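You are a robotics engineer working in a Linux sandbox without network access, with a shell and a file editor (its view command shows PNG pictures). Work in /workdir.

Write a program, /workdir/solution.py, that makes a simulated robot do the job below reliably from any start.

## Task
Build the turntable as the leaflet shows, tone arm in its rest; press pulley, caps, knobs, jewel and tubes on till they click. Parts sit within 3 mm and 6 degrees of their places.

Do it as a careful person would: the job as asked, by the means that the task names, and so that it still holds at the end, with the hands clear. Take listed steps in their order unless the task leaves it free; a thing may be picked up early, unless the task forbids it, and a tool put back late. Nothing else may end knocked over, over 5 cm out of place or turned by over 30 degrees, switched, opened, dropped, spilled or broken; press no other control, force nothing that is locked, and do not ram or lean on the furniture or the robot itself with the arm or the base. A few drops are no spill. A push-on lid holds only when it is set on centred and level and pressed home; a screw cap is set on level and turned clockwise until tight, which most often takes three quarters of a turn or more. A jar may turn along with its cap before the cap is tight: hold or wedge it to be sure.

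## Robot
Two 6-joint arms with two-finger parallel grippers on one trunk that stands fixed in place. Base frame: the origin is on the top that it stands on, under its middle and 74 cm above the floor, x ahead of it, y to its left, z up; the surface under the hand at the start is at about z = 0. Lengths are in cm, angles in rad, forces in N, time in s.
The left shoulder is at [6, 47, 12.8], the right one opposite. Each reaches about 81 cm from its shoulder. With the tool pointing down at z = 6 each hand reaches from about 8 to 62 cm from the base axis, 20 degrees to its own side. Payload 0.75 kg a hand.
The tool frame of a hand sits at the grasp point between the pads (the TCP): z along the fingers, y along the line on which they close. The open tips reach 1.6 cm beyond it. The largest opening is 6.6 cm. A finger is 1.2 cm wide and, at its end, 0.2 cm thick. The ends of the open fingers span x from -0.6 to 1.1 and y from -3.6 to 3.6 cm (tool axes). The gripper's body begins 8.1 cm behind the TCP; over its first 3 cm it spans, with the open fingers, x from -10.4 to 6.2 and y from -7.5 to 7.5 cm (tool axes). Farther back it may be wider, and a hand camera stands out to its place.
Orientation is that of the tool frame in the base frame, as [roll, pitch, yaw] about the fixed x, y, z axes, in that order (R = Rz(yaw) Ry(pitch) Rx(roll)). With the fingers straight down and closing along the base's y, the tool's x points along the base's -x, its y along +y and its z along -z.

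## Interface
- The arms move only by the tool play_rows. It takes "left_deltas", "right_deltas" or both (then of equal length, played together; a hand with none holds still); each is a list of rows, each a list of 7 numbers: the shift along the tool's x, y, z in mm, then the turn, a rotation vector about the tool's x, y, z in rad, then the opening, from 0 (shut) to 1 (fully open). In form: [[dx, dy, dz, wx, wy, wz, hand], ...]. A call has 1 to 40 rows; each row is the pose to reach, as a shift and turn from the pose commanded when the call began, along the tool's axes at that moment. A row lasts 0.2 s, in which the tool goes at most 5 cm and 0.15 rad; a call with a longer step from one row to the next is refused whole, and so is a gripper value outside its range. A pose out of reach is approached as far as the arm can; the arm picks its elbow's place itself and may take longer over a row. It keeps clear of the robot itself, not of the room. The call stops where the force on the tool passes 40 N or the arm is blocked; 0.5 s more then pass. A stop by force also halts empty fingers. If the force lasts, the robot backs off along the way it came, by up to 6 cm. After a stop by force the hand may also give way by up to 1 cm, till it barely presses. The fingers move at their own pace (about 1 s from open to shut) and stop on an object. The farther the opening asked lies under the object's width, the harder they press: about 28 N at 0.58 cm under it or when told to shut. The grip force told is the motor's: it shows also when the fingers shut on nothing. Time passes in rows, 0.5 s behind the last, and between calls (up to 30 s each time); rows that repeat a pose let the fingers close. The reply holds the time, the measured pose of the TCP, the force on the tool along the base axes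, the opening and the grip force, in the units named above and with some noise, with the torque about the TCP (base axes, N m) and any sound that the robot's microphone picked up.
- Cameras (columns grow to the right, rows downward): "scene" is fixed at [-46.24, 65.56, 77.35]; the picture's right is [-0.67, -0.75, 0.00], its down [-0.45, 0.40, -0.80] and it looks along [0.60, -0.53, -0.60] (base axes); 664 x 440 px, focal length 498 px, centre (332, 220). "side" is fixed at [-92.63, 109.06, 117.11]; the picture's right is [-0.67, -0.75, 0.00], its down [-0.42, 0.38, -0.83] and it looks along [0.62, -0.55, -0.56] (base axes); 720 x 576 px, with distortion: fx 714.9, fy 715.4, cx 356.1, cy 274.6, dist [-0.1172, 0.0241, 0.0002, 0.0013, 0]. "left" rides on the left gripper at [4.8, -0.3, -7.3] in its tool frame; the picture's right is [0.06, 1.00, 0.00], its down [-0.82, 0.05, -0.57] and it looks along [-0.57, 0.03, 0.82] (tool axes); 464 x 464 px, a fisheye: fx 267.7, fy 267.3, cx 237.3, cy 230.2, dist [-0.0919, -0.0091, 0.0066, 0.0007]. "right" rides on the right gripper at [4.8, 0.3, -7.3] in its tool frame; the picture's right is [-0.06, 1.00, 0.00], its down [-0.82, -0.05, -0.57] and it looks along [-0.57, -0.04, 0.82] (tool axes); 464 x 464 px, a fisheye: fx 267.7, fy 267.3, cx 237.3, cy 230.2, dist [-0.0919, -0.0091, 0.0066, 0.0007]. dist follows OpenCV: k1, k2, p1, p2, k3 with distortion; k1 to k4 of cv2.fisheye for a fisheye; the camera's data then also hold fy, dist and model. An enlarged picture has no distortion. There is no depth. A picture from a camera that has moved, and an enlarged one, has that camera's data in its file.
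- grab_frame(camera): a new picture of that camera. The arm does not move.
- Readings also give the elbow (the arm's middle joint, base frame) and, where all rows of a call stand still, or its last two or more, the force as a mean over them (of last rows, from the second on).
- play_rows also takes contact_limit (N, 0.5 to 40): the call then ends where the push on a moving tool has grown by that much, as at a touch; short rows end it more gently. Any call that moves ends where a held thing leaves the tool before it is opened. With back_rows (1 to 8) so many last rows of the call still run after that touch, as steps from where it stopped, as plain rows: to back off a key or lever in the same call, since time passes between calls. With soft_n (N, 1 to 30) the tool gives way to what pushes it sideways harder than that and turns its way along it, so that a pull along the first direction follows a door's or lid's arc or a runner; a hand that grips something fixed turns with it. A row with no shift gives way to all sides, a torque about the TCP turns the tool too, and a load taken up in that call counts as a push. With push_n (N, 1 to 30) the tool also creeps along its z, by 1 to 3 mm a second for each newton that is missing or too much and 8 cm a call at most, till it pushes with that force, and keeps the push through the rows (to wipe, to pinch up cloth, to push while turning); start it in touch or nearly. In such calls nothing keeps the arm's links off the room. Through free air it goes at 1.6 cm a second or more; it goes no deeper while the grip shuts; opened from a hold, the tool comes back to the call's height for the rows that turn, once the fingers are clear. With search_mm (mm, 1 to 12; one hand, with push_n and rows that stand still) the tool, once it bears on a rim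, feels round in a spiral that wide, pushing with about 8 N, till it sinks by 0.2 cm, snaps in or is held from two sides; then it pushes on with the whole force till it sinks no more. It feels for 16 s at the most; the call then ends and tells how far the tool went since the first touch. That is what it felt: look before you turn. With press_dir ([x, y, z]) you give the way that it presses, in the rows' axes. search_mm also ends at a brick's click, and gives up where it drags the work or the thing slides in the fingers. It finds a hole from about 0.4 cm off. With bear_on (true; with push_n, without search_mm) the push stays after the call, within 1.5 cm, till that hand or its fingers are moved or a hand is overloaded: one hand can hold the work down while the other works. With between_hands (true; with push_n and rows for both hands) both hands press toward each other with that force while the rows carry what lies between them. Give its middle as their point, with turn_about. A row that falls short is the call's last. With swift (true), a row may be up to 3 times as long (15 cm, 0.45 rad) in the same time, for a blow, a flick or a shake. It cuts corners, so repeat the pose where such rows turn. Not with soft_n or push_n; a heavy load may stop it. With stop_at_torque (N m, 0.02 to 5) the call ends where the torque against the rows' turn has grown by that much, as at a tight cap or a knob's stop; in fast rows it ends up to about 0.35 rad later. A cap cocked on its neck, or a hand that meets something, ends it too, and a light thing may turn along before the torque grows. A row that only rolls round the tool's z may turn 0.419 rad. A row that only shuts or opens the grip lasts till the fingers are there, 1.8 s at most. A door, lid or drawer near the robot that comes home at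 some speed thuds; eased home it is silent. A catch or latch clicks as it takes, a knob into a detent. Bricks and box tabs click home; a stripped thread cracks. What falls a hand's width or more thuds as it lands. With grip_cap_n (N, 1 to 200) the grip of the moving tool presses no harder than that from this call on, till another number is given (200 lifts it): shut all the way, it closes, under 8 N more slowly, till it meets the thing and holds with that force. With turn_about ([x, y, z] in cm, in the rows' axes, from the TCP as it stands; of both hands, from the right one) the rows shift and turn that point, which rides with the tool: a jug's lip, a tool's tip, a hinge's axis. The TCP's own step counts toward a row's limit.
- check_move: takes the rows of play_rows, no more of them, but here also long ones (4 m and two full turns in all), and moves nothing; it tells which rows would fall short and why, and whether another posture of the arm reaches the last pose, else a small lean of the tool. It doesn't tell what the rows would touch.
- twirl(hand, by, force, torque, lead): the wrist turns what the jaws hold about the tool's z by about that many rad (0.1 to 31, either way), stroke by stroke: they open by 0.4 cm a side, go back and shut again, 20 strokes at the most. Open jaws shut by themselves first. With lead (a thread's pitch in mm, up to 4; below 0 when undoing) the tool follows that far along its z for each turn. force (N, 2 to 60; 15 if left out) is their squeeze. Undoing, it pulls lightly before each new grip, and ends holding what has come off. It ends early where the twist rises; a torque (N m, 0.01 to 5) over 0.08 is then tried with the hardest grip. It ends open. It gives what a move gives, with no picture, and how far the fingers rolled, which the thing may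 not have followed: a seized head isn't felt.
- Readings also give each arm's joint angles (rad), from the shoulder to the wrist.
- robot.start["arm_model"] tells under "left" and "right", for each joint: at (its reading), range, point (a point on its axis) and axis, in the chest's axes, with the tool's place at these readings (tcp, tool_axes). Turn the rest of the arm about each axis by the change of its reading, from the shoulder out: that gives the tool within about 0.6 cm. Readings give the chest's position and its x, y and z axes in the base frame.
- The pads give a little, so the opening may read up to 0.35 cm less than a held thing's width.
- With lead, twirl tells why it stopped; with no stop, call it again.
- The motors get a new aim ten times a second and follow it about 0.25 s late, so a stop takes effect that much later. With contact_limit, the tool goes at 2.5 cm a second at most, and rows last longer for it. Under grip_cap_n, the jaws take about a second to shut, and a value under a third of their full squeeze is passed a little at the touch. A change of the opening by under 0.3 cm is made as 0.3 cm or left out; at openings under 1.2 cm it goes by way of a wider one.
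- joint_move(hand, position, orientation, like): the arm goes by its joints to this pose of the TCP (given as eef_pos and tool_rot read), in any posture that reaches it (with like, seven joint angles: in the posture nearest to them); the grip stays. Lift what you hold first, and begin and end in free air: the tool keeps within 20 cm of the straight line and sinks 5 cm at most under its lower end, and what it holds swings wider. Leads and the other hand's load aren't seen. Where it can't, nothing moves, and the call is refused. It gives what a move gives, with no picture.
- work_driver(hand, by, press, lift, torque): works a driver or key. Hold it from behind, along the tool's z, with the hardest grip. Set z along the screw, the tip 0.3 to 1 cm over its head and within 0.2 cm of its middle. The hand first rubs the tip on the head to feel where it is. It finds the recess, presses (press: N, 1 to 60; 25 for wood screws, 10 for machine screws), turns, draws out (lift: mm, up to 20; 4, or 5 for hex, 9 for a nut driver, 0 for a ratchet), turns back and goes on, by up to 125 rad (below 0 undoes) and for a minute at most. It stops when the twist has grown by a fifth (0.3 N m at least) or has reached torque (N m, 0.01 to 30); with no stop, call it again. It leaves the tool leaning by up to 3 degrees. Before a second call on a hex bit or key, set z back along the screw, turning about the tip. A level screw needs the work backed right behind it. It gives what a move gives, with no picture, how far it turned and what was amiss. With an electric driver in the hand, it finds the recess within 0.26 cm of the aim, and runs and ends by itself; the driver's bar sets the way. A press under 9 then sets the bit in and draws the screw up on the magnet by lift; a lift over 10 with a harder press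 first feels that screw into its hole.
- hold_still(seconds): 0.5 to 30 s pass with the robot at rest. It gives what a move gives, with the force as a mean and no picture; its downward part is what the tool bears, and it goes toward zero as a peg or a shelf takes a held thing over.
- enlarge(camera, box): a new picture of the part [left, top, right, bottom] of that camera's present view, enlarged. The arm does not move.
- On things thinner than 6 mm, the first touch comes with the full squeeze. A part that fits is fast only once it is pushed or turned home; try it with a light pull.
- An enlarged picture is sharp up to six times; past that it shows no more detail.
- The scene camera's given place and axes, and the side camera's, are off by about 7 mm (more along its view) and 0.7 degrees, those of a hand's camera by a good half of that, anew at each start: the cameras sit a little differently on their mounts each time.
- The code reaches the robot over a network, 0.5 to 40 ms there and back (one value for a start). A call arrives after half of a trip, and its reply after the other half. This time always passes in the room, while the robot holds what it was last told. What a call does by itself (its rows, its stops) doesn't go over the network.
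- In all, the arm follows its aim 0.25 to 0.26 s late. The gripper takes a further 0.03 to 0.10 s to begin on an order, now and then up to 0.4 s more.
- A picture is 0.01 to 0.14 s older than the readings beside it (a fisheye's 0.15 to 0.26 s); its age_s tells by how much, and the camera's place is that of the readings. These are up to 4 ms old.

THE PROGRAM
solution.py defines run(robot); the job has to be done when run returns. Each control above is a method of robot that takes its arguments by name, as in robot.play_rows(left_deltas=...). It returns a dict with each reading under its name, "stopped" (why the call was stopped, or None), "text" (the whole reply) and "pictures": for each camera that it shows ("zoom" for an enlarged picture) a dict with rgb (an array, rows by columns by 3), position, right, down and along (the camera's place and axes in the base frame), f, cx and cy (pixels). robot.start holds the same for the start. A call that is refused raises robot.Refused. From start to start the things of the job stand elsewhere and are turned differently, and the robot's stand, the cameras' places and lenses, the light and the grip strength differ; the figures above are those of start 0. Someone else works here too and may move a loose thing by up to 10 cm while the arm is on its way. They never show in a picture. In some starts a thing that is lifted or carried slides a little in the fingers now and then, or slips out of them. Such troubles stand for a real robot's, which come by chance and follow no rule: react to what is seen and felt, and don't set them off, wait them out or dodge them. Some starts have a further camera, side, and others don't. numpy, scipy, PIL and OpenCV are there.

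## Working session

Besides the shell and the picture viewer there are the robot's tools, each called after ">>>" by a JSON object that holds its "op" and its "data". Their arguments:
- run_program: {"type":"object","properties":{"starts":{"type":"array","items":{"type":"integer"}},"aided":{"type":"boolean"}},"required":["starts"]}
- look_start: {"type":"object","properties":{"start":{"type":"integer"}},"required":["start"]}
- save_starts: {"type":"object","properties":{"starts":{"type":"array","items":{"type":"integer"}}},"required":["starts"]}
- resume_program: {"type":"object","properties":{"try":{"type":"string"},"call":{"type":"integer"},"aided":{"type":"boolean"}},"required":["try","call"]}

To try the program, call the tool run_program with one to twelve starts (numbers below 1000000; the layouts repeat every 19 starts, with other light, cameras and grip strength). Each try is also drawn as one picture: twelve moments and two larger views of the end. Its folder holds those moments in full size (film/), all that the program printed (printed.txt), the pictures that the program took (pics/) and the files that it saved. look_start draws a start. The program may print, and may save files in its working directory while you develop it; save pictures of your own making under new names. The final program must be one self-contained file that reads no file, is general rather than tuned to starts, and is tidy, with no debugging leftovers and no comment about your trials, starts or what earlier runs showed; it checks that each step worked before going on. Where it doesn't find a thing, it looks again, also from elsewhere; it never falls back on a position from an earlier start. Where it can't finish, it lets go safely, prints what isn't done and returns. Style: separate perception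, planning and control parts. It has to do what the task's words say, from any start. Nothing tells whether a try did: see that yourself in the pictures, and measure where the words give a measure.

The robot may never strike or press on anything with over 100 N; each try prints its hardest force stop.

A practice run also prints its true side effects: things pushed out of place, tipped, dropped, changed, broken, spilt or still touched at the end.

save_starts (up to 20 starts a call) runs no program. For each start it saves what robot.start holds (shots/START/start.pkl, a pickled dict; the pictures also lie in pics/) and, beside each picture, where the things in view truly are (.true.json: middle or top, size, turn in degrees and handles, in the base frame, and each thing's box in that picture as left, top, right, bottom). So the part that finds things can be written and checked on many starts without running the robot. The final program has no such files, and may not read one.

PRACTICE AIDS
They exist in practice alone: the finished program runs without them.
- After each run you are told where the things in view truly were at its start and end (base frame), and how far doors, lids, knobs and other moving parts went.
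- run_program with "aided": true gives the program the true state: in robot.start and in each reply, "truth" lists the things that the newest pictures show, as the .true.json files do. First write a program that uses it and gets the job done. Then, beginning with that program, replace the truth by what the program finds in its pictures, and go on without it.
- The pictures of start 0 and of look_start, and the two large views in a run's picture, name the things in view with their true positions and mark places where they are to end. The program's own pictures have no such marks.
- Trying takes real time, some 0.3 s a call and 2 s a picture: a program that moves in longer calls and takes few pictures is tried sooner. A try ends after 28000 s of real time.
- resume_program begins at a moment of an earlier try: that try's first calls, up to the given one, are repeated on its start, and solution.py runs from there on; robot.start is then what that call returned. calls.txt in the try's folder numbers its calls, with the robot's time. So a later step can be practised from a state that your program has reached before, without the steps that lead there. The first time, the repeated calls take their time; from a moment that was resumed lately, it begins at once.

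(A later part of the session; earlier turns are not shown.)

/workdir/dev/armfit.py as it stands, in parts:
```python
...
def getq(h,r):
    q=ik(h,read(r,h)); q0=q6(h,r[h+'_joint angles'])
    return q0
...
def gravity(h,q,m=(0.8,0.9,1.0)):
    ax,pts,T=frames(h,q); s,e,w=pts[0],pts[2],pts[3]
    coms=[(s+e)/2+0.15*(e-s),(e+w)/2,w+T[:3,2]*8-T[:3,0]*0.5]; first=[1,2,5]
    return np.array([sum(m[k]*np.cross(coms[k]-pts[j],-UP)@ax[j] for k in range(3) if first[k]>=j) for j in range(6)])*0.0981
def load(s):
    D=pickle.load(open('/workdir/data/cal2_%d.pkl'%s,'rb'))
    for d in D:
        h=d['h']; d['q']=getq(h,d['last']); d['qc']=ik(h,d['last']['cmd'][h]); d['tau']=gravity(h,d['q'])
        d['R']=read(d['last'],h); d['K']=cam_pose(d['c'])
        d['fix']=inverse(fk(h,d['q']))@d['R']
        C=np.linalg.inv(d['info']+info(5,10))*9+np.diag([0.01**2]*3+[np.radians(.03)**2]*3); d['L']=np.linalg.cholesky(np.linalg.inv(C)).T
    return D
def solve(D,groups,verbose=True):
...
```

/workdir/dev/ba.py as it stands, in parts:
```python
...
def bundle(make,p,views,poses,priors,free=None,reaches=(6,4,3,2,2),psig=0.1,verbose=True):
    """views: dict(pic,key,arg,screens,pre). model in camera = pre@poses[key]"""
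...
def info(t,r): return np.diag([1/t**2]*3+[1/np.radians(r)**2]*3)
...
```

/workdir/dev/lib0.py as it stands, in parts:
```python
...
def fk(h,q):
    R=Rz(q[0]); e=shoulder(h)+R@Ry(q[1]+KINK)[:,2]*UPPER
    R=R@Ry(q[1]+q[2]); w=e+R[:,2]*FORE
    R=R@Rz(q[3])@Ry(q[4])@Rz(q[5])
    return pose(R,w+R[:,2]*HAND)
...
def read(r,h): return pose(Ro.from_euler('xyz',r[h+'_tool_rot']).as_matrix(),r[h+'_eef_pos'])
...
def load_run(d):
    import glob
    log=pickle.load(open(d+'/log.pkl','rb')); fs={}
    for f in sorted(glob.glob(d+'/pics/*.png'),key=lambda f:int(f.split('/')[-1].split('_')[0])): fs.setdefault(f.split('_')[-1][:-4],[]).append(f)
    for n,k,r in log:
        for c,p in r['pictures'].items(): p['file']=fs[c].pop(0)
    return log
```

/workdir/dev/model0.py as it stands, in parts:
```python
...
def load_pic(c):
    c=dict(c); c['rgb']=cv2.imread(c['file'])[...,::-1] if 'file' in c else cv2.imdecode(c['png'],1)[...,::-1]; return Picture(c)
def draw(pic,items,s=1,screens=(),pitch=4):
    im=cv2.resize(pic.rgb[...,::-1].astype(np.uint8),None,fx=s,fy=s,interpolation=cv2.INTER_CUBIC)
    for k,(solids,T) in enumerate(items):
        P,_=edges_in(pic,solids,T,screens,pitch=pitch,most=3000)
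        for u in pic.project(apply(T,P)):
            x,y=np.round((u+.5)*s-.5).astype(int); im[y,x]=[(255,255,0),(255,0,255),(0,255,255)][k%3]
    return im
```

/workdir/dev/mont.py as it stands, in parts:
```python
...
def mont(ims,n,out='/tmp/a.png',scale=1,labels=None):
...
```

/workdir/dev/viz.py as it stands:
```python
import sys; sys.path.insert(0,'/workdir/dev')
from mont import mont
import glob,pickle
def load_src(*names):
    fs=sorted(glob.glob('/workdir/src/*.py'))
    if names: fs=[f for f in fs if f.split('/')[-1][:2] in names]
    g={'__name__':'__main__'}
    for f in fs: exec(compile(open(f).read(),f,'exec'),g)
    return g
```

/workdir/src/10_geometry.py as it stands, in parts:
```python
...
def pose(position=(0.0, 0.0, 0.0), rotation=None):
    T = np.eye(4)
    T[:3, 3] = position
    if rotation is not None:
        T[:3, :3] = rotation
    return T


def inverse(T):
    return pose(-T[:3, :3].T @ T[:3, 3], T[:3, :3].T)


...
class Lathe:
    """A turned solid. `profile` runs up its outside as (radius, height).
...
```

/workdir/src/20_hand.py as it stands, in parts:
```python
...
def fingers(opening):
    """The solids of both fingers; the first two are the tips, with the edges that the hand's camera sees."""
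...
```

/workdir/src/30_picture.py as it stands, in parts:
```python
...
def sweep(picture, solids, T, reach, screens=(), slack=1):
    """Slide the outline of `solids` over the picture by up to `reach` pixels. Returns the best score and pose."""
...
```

```bash
cd /workdir && cat > /tmp/f1.py <<'EOF'
exec(open('/workdir/dev/armfit.py').read())
for s in (1,14):
    D=load(s); D=[d for i,d in enumerate(D) if (i%77<40 and i%77%3==0) or i%77 in (45,52,57,63,69)]
    for d in D: d['sgn']=np.clip((d['qc']-d['q']-np.radians([0,-1.2,-.65,0,0,0]))/np.radians([.15,.6,.6,.1,.2,.2]),-1,1)
    for g in (['off'],['off','flex'],['off','back'],['off','tc','flex','back']): solve(D,g)
EOF
time python3 /tmp/f1.py
```

```text
['off'] cost 79 W [-0.117  0.07   0.023 -0.013] rms mm [0.902 0.677 0.72 ] deg [0.127 0.259 0.117]
    left off [-0.884  0.064  0.025  2.218 -0.017  4.998]
    right off [ 0.165 -0.416  0.357 -0.386  0.36   0.116]
['off', 'flex'] cost 55 W [-0.071  0.017 -0.027 -0.012] rms mm [0.84  0.689 0.693] deg [0.142 0.222 0.107]
    left off [-0.833  0.573 -0.472  2.141  0.13   4.974]
    left flex [-0.    -0.03   0.036  0.335  0.206  0.032]
    right off [ 0.004  0.137 -0.751 -0.265  0.746 -0.095]
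    right flex [ 0.    -0.033  0.154  0.902  0.553 -0.017]
['off', 'back'] cost 57 W [-0.092  0.054  0.004 -0.012] rms mm [0.854 0.669 0.766] deg [0.11  0.215 0.119]
    left off [-0.86   0.134 -0.056  2.208  0.003  4.981]
    left back [-0.06   0.011 -0.039 -0.089 -0.046 -0.026]
    right off [ 0.05  -0.329  0.216 -0.294  0.482 -0.07 ]
    right back [-0.046  0.022 -0.024 -0.123 -0.052 -0.057]
['off', 'tc', 'flex', 'back'] cost 30 W [-0.036  0.006 -0.002 -0.01 ] rms mm [0.852 0.645 0.633] deg [0.134 0.216 0.109]
    left off [-0.795  0.631 -0.7    2.132  0.149  4.933]
    left tc [ 0.018  0.002 -0.034  0.015  0.034  0.045]
    left flex [-0.    -0.027  0.059  0.106  0.707 -0.004]
    left back [-0.06   0.    -0.047 -0.076 -0.059 -0.021]
    right off [-0.049  0.275 -0.113 -0.236  0.766 -0.243]
    right tc [ 0.043 -0.017  0.004 -0.015  0.139  0.01 ]
    right flex [ 0.    -0.049 -0.025  0.437  0.22  -0.044]
    right back [-0.044 -0.027 -0.022 -0.028  0.015 -0.065]
['off'] cost 69 W [ 0.155  0.042 -0.001  0.005] rms mm [0.649 0.801 0.645] deg [0.198 0.138 0.134]
    left off [-1.17   0.414 -0.403  2.925 -0.101 -3.475]
    right off [ 1.159  0.144  0.011 -2.537 -1.196 -1.088]
['off', 'flex'] cost 58 W [ 0.253  0.007 -0.092  0.004] rms mm [0.667 0.558 0.637] deg [0.159 0.143 0.098]
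    left off [-1.074  1.025 -0.167  2.894  0.002 -3.36 ]
    left flex [-0.    -0.037 -0.138  0.358  0.178  0.   ]
    right off [ 1.044  0.528  0.384 -2.532 -1.149 -1.115]
    right flex [-0.    -0.024 -0.123  0.144  0.207 -0.025]
['off', 'back'] cost 52 W [ 0.143  0.019 -0.104  0.005] rms mm [0.576 0.783 0.587] deg [0.185 0.12  0.142]
    left off [-1.168  0.547 -0.443  2.901 -0.117 -3.431]
    left back [-0.057  0.032 -0.001 -0.102 -0.029  0.058]
    right off [ 1.127  0.12   0.237 -2.497 -1.362 -1.087]
    right back [-0.022 -0.018 -0.049 -0.024  0.025 -0.045]
['off', 'tc', 'flex', 'back'] cost 32 W [ 0.122  0.001 -0.11   0.004] rms mm [0.553 0.524 0.549] deg [0.134 0.121 0.099]
    left off [-1.113  0.505 -0.161  2.834 -0.155 -3.41 ]
    left tc [-0.092 -0.054  0.005  0.032  0.285  0.01 ]
    left flex [-0.    -0.007 -0.066  0.073  0.293 -0.046]
    left back [-0.054 -0.001 -0.016 -0.073  0.006  0.056]
    right off [ 1.111  0.331  0.699 -2.483 -1.249 -1.019]
    right tc [ 0.005  0.028 -0.008 -0.035  0.024 -0.031]
    right flex [ 0.    -0.018 -0.138  0.101  0.413 -0.024]
    right back [-0.015 -0.037 -0.057 -0.004  0.026 -0.029]
real	0m12.137s
user	0m14.513s
sys	0m0.043s
```

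```bash
cd /workdir
cat exp/e2.py; cat > /tmp/f1.py <<'EOF'
exec(open('/workdir/dev/ba.py').read())
log=lib0.load_run('/workdir/runs/006_start1')
Z=[r['pictures']['zoom']['file'] for n,k,r in log if 'zoom' in r['pictures']]
print(len(Z))
mont(Z[:16],4,scale=0.9); mont(Z[16:],4,scale=0.9,out='/tmp/b.png')
EOF
python3 /tmp/f1.py
```

```text
def run(robot):
    L=Log(robot)
    c=robot.start['pictures']['scene']
    d=c['along']+(411-c['cx'])/c['f']*c['right']+(180-c['cy'])/c['f']*c['down']; tube=c['position']+d*(1-c['position'][2])/d[2]
    things=[t for t in robot.start['truth'] if 'plinth' not in t['name']]+[dict(name='tube',centre=list(tube),size=[2,5,2])]
    for t in things:
        p=np.array(t['centre']); h='left' if p[1]>0 else 'right'; a=heading_to(h,p)
        if np.linalg.norm(p[:2]-shoulder(h)[:2])<18: a=0.3
        big=max(t['size'])
        for tilt,up in ((0.1,5.0),(0.55,6.0)):
            T=down(p+[0,0,t['size'][2]/2+up+(6 if big>10 else 0)],a,tilt)
            if tilt>0.3: T[:3,3]+=Rz(a)@[-3.5,0,0]
            U=T.copy();U[2,3]=max(18,T[2,3])
            if ik(h,U) is None: continue
            if tilt<0.3: L.jm(h,U)
            L.go(h,T); settle(L,h,T,1)
            r=L.call('grab_frame',camera=h)
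            zoom_at(L,h,r['pictures'][h],p,int(45+5.5*big)); print(L.n,t['name'],end='; ')
        L.go(h,U)
        if t['name']=='platter': L.jm(h,down([30,50,25]))
    L.save()
32
```

View /tmp/a.png

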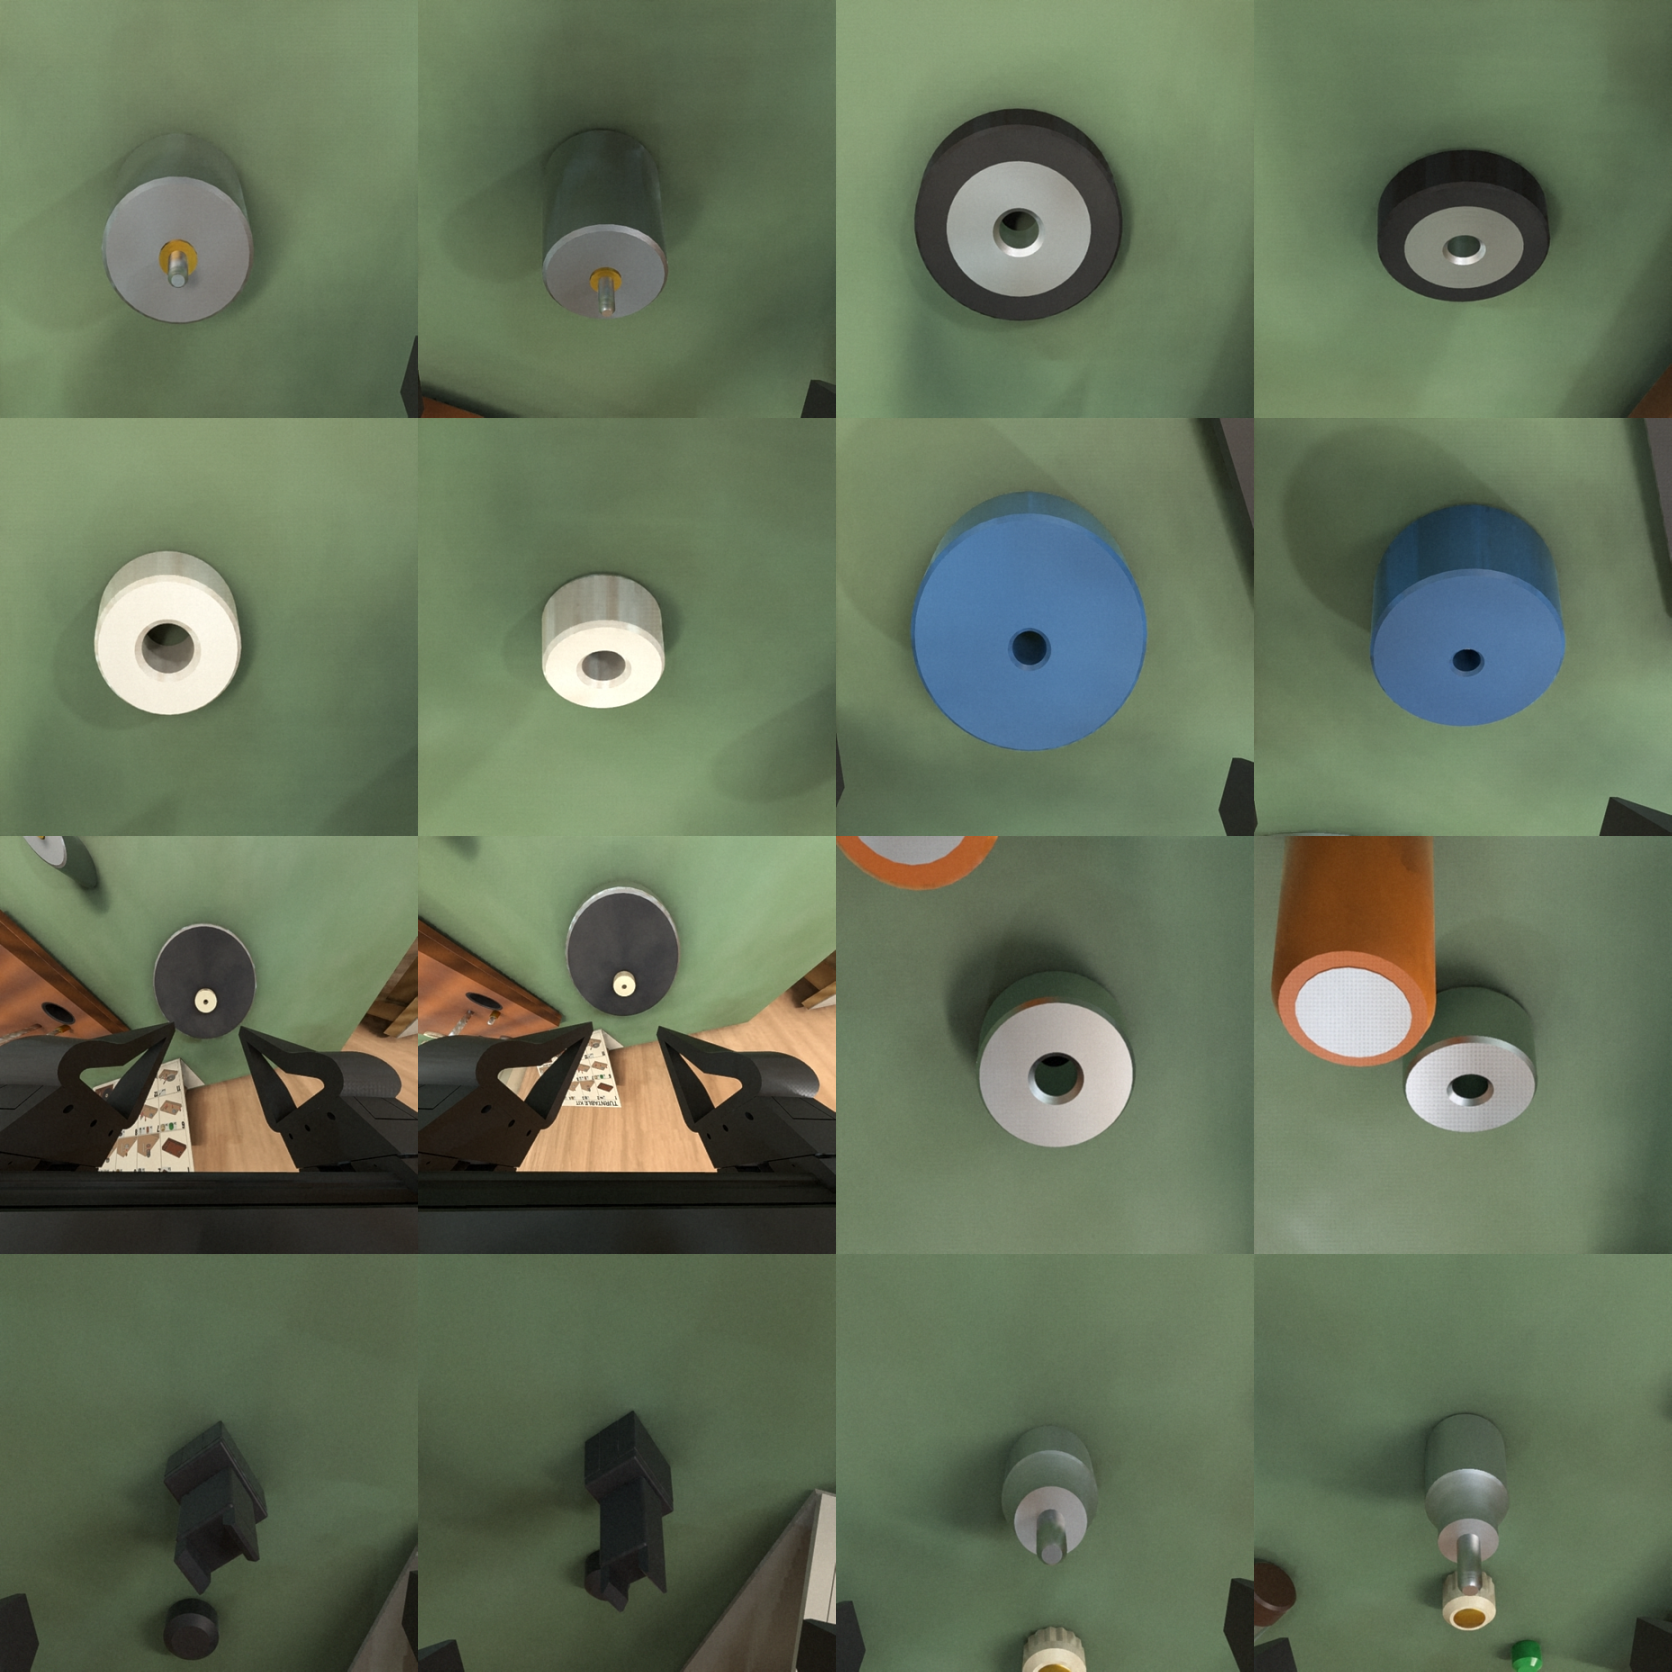

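View /tmp/b.png

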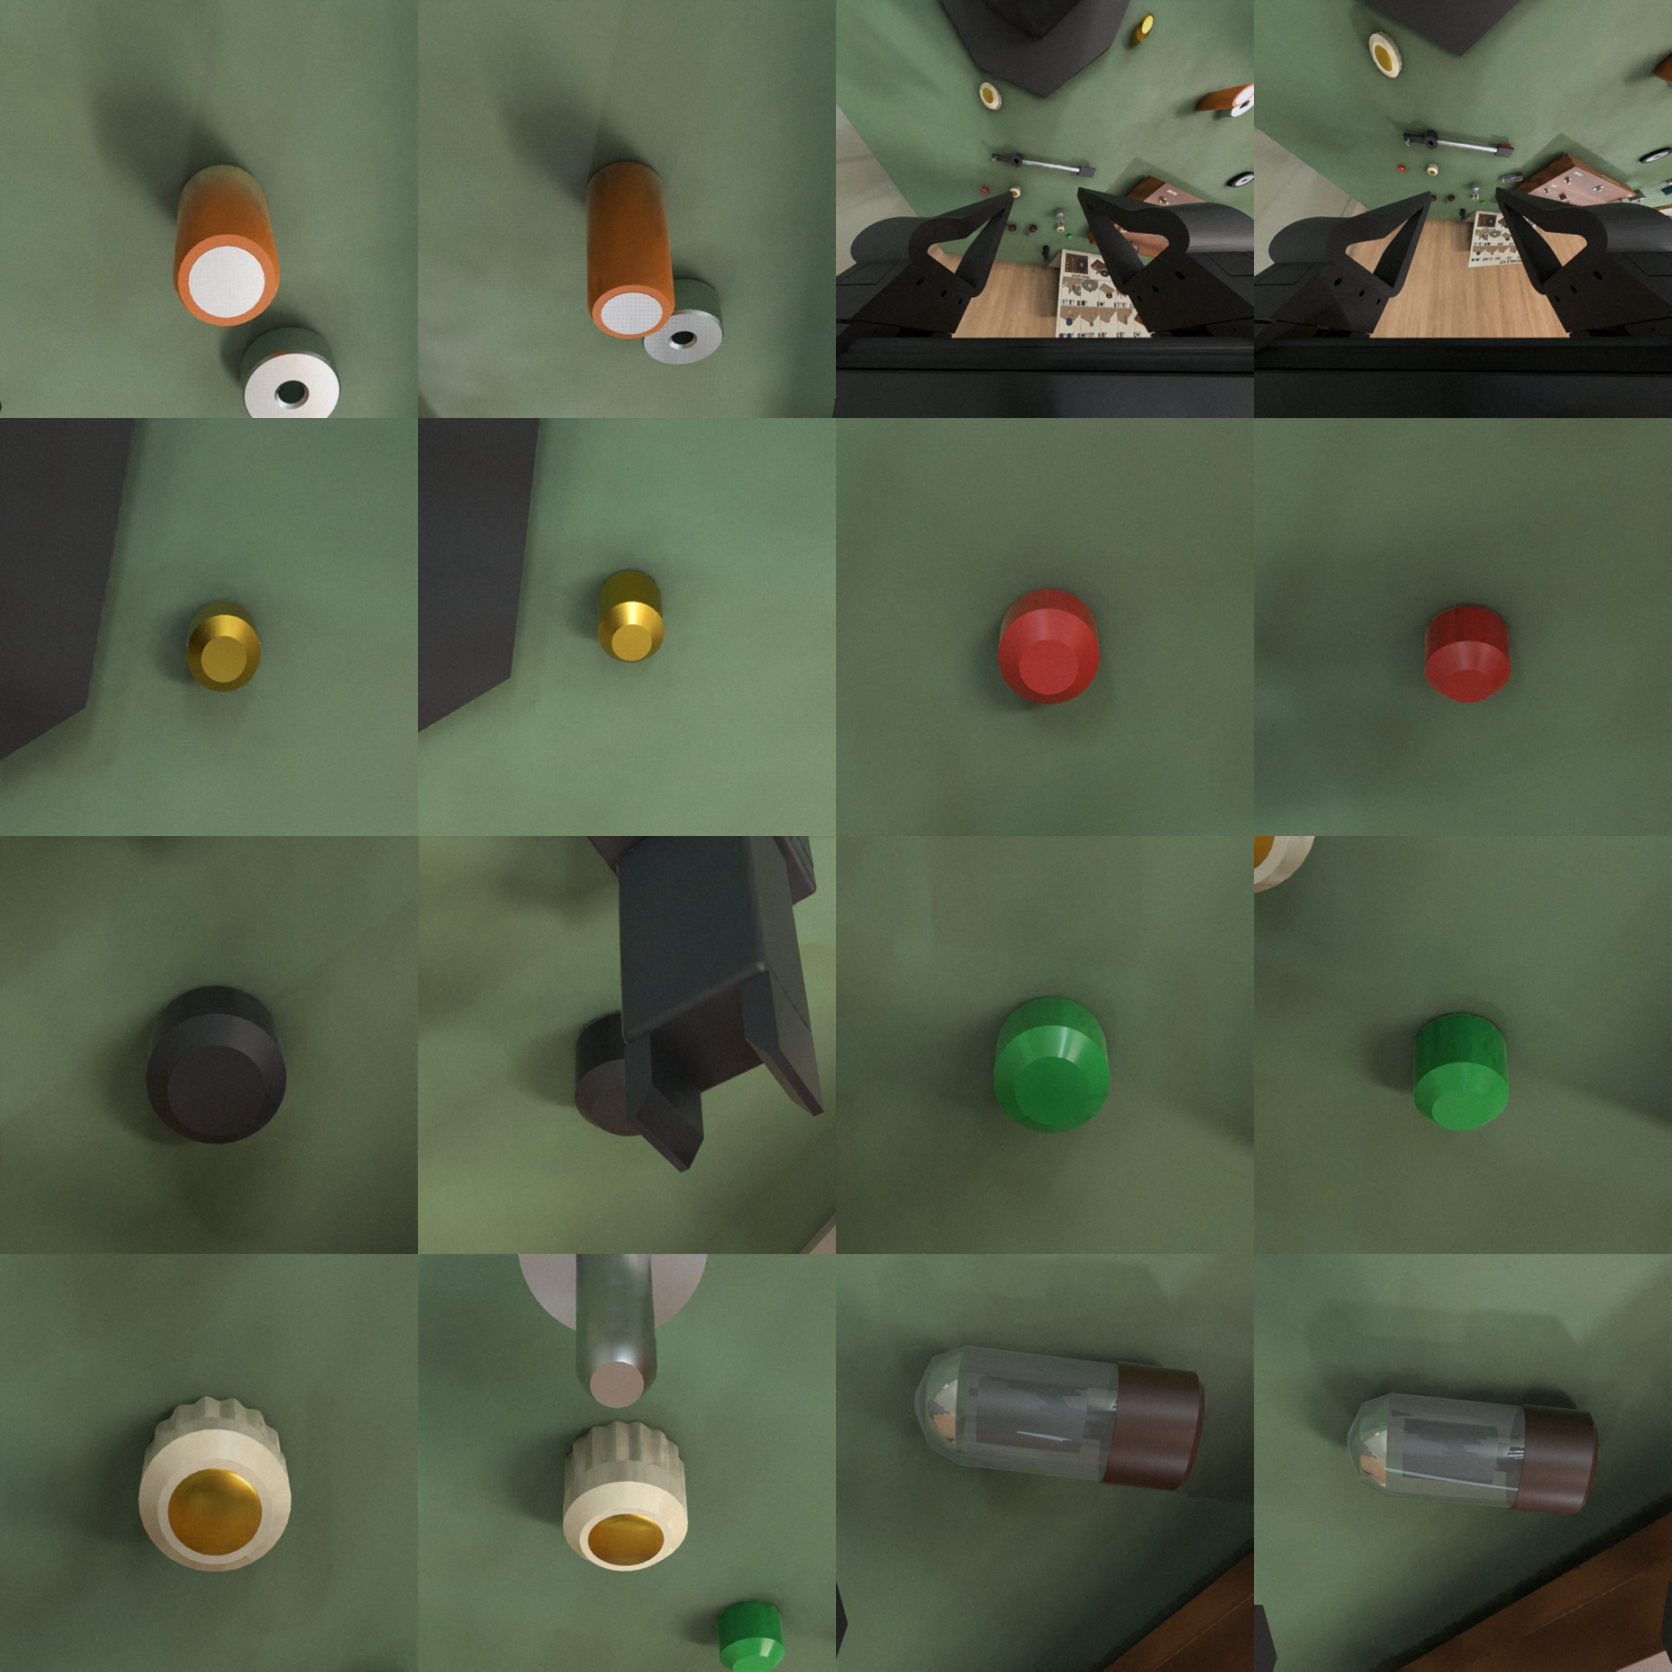

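```bash
cd /workdir && cat > dev/partfit.py <<'EOF'
exec(open('/workdir/dev/armfit.py').read())
D=load(1); D=[d for i,d in enumerate(D) if (i%77<40 and i%77%3==0) or i%77 in (45,52,57,63,69)]
import os
if not os.path.exists('/workdir/data/arm1.pkl'):
    W,P,E=solve(D,['off','flex']); pickle.dump((W,P),open('/workdir/data/arm1.pkl','wb'))
W,P=pickle.load(open('/workdir/data/arm1.pkl','rb'))
TC={d['h']:d['TC'] for d in D}
def truecam(h,r):
    q=getq(h,r); fix=inverse(fk(h,q))@read(r,h); p=P[h]
    return fk(h,q+p['off']+p['flex']*gravity(h,q))@fix@TC[h]
def zooms(run):
    log=lib0.load_run(run); out=[]; last=None
    for n,k,r in log:
        if 'left_eef_pos' in r: last=r
        if 'zoom' in r['pictures']: out.append(dict(n=r['n'],pic=load_pic(r['pictures']['zoom']),K=truecam(k['camera'],last),h=k['camera'],op=last[k['camera']+'_opening']))
    for v in out: v['screens']=[(fingers(v['op'])+HAND_BODY,inverse(TC[v['h']]))]
    return log,out
def fitpart(make,p,views,T0,sweepr=25,tsig=0.1,free=None,reaches=(10,8,6,4,3,2,2),psig=0.2,rsig=0.2):
    poses={};pri={}
    for i,v in enumerate(views):
        v['key']=i; T=inverse(v['K'])@T0
        s,T=sweep(v['pic'],make(p),T,sweepr,v['screens'],slack=3); poses[i]=T; pri[i]=info(tsig,rsig)
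    p,poses=bundle(make,p,views,poses,pri,free=free,reaches=reaches,psig=psig)
    return p,poses,[draw(v['pic'],[(make(p),poses[i])],screens=v['screens']) for i,v in enumerate(views)]
EOF
cat > /tmp/f1.py <<'EOF'
exec(open('/workdir/dev/partfit.py').read())
log,Z=zooms('/workdir/runs/006_start1')
tr={t['name']:t for t in log[0][2]['truth']}
def L(prof,rings): return [Lathe(prof,rings)]
M={}
M['motor']=(0,dict(r=1.6,h=3.4,c=.1,b=.42,s=.2,t=4.6,st=.13),lambda p,a=None:L([(p['r'],0),(p['r'],p['h']-p['c']),(p['r']-p['c'],p['h']),(p['s'],p['h']),(p['s'],p['t']-.1),(p['st'],p['t'])],[(p['r'],0.05),(p['r'],p['h']-p['c']),(p['r']-p['c'],p['h']),(p['b'],p['h']),(p['st'],p['t'])]))
def holed(p,a=None): return L([(p['r']-p['c'],0),(p['r'],p['c']),(p['r'],p['h']-p['c']),(p['r']-p['c'],p['h'])],[(p['r'],p['c']),(p['r'],p['h']-p['c']),(p['r']-p['c'],p['h']),(p['o'],p['h'])]+([(p['d'],p['h'])] if 'd' in p else []))
M['idler wheel']=(1,dict(r=1.75,h=.9,c=.03,o=.45,d=1.2),holed)
M['thrust bearing']=(2,dict(r=1.1,h=1.2,c=.06,o=.5),holed)
M['drive drum']=(3,dict(r=2.7,h=2.5,c=.1,o=.5),holed)
M['counterweight']=(5,dict(r=1.25,h=1.3,c=.08,o=.42),holed)
M['arm pillar']=(7,dict(r=1.3,h=2.4,r2=.85,h2=3.0,h3=3.6,s=.32,t=5.8,st=.22),lambda p,a=None:L([(p['r'],0),(p['r'],p['h']),(p['r2'],p['h2']),(p['r2'],p['h3']),(p['s'],p['h3']),(p['s'],p['t']-.2),(p['st'],p['t'])],[(p['r'],0.05),(p['r'],p['h']),(p['r2'],p['h3']),(p['st'],p['t'])]))
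M['capacitor']=(8,dict(r=1.0,h=3.8,c=.1,d=.68),lambda p,a=None:L([(p['r']-p['c'],0),(p['r'],p['c']),(p['r'],p['h']-p['c']),(p['r']-p['c'],p['h'])],[(p['r'],p['c']),(p['r']-p['c'],p['h']),(p['d'],p['h'])]))
def cap(p,a=None): return L([(p['r'],0),(p['r'],p['s']),(p['t'],p['h'])],[(p['r'],0.02),(p['r'],p['s']),(p['t'],p['h'])]+([(p['d'],p['h'])] if 'd' in p else []))
M['motor pulley']=(10,dict(r=.72,s=1.1,t=.43,h=1.4),cap)
M['idler cap']=(11,dict(r=.7,s=.8,t=.4,h=1.1),cap)
M['spindle cap']=(12,dict(r=.95,s=1.1,t=.65,h=1.4),cap)
M['lamp jewel']=(13,dict(r=.8,s=1.05,t=.5,h=1.4),cap)
M['plain knob']=(14,dict(r=1.12,s=1.5,t=.8,h=1.8,d=.67),cap)
ims=[]
for name,(i,p,make) in M.items():
    print(name.ljust(15),end=' '); T0=pose([*tr[name]['centre'][:2],0])
    p,poses,im=fitpart(make,p,Z[2*i:2*i+2],T0); ims+=[x[82:382+40,62:402] for x in im]
    print('       ',[((v['K']@poses[k])[:3,3]-T0[:3,3]).round(2) for k,v in enumerate(Z[2*i:2*i+2])])
mont(ims,6)
EOF
time python3 /tmp/f1.py
```

```text
['off', 'flex'] cost 55 W [-0.071  0.017 -0.027 -0.012] rms mm [0.84  0.689 0.693] deg [0.142 0.222 0.107]
    left off [-0.833  0.573 -0.472  2.141  0.13   4.974]
    left flex [-0.    -0.03   0.036  0.335  0.206  0.032]
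    right off [ 0.004  0.137 -0.751 -0.265  0.746 -0.095]
    right flex [ 0.    -0.033  0.154  0.902  0.553 -0.017]
motor           r=1.600(200) h=3.400(200) c=0.100(200) b=0.420(200) s=0.200(200) t=4.600(200) st=0.130(200)
        [array([-0., -0.,  0.]), array([-0.,  0.,  0.])]
idler wheel     r=1.750(200) h=0.900(200) c=0.030(200) o=0.450(200) d=1.200(200)
        [array([-0.,  0.,  0.]), array([-0., -0.,  0.])]
thrust bearing  r=1.100(200) h=1.200(200) c=0.060(200) o=0.500(200)
        [array([0., 0., 0.]), array([0., 0., 0.])]
drive drum      r=2.700(200) h=2.500(200) c=0.100(200) o=0.500(200)
        [array([0., 0., 0.]), array([0., 0., 0.])]
counterweight   r=1.250(200) h=1.300(200) c=0.080(200) o=0.420(200)
        [array([0., 0., 0.]), array([-0., -0.,  0.])]
arm pillar      r=1.300(200) h=2.400(200) r2=0.850(200) h2=3.000(200) h3=3.600(200) s=0.320(200) t=5.800(200) st=0.220(200)
        [array([ 0., -0.,  0.]), array([ 0., -0.,  0.])]
capacitor       r=1.000(200) h=3.800(200) c=0.100(200) d=0.680(200)
        [array([-0.,  0., -0.]), array([0., 0., 0.])]
motor pulley    r=0.720(200) s=1.100(200) t=0.430(200) h=1.400(200)
        [array([-0.,  0.,  0.]), array([ 0.,  0., -0.])]
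idler cap       r=0.700(200) s=0.800(200) t=0.400(200) h=1.100(200)
        [array([-0.,  0.,  0.]), array([-0.,  0.,  0.])]
spindle cap     r=0.950(200) s=1.100(200) t=0.650(200) h=1.400(200)
        [array([-0., -0.,  0.]), array([-0., -0.,  0.])]
lamp jewel      r=0.800(200) s=1.050(200) t=0.500(200) h=1.400(200)
        [array([ 0., -0.,  0.]), array([-0., -0.,  0.])]
plain knob      r=1.120(200) s=1.500(200) t=0.800(200) h=1.800(200) d=0.670(200)
        [array([ 0., -0.,  0.]), array([-0., -0.,  0.])]
real	0m2.769s
user	0m2.672s
sys	0m0.189s
```

View /tmp/a.png

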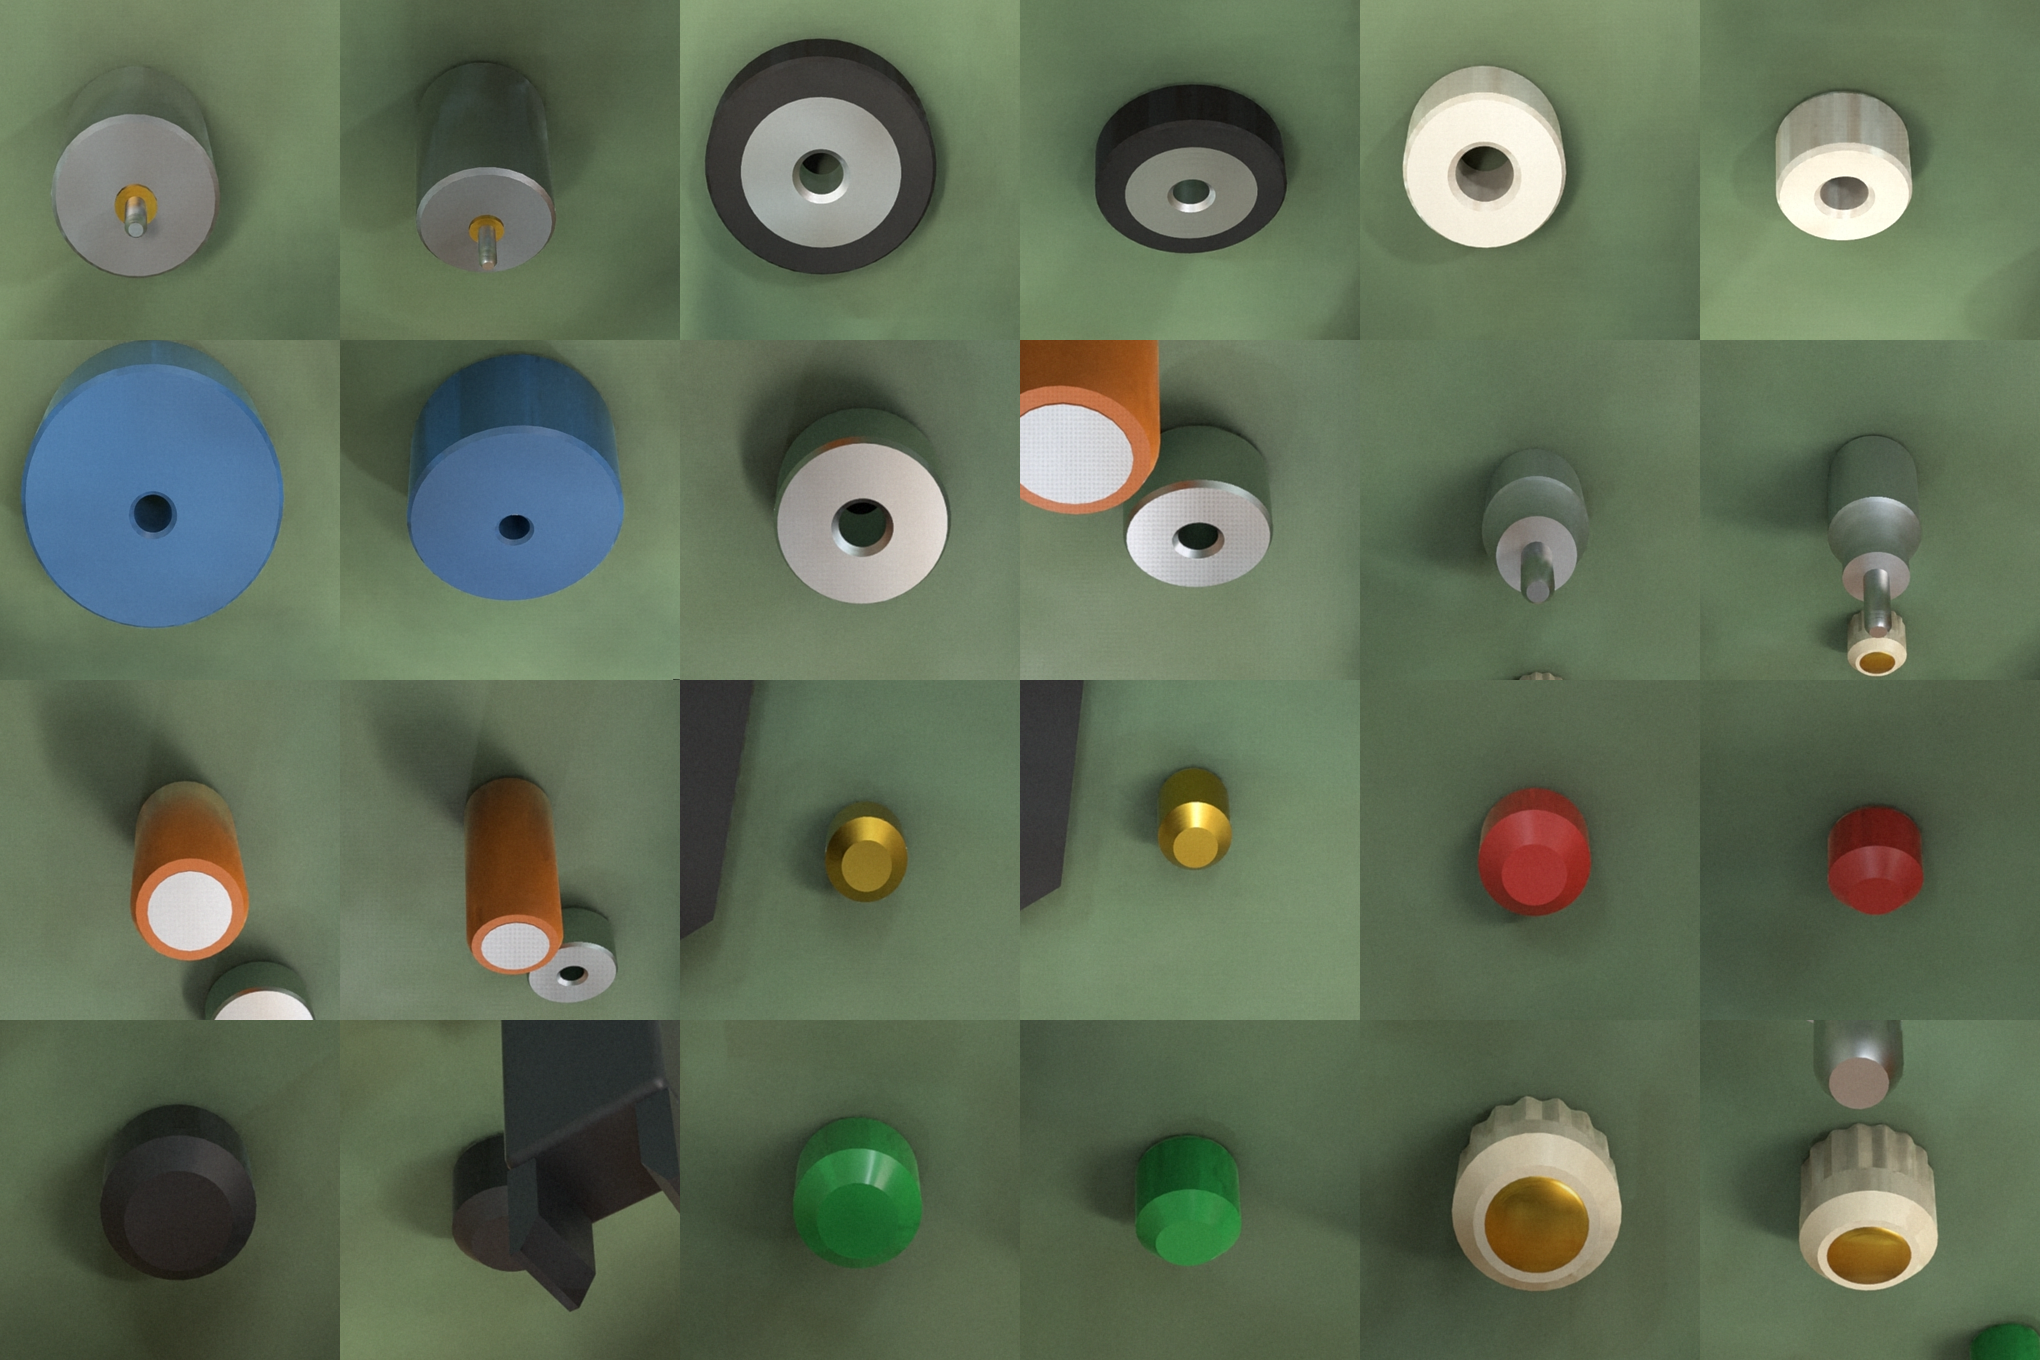

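```bash
cd /workdir && sed -i "s/fingers(v\['op'\])+HAND_BODY/fingers(v['op'])+HAND_BODY[:1]/" dev/partfit.py && python3 /tmp/f1.py
```

```text
motor           r=1.586(8) h=3.326(26) c=0.002(4) b=0.420(200) s=0.195(10) t=4.613(46) st=0.125(11)
        [array([ 0.1 , -0.1 , -0.07]), array([-0.03, -0.01,  0.12])]
idler wheel     r=1.726(9) h=0.900(9) c=0.059(4) o=0.433(4) d=1.193(6)
        [array([-0.11, -0.07,  0.01]), array([-0.11, -0.05,  0.04])]
thrust bearing  r=1.106(6) h=1.176(10) c=0.066(3) o=0.495(4)
        [array([-0.  , -0.05, -0.03]), array([-0.  ,  0.03,  0.02])]
drive drum      r=2.700(12) h=2.369(25) c=0.000(3) o=0.500(200)
        [array([0.08, 0.06, 0.05]), array([-0.12, -0.26, -0.19])]
counterweight   r=1.184(6) h=1.283(13) c=-0.000(2) o=0.433(3)
        [array([-0.08, -0.12, -0.17]), array([-0.02, -0.32, -0.19])]
arm pillar      r=1.308(8) h=2.420(27) r2=0.912(6) h2=3.000(200) h3=3.929(31) s=0.353(6) t=5.737(40) st=0.228(12)
        [array([-0.1 ,  0.05, -0.05]), array([-0.16, -0.03, -0.07])]
capacitor       r=0.993(6) h=3.749(26) c=0.099(5) d=0.698(5)
        [array([-0.16, -0.08, -0.08]), array([-0.03, -0.3 , -0.21])]
motor pulley    r=0.749(5) s=0.953(22) t=0.450(5) h=1.247(23)
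        [array([-0.09, -0.12,  0.01]), array([-0.41, -0.17, -0.38])]
idler cap       r=0.710(4) s=0.726(13) t=0.405(5) h=1.034(14)
        [array([-0.02, -0.03, -0.03]), array([-0.09, -0.05, -0.07])]
spindle cap     r=0.974(7) s=1.032(15) t=0.667(6) h=1.341(17)
        [array([-0.01, -0.02, -0.01]), array([ 0.06, -0.06,  0.04])]
lamp jewel      r=0.809(5) s=1.112(14) t=0.506(5) h=1.419(16)
        [array([-0.02, -0.1 , -0.03]), array([ 0.01, -0.15, -0.06])]
plain knob      r=1.168(6) s=1.408(18) t=0.707(4) h=1.712(18) d=0.707(4)
        [array([ 0.  , -0.08, -0.03]), array([ 0.05, -0.12,  0.01])]
```

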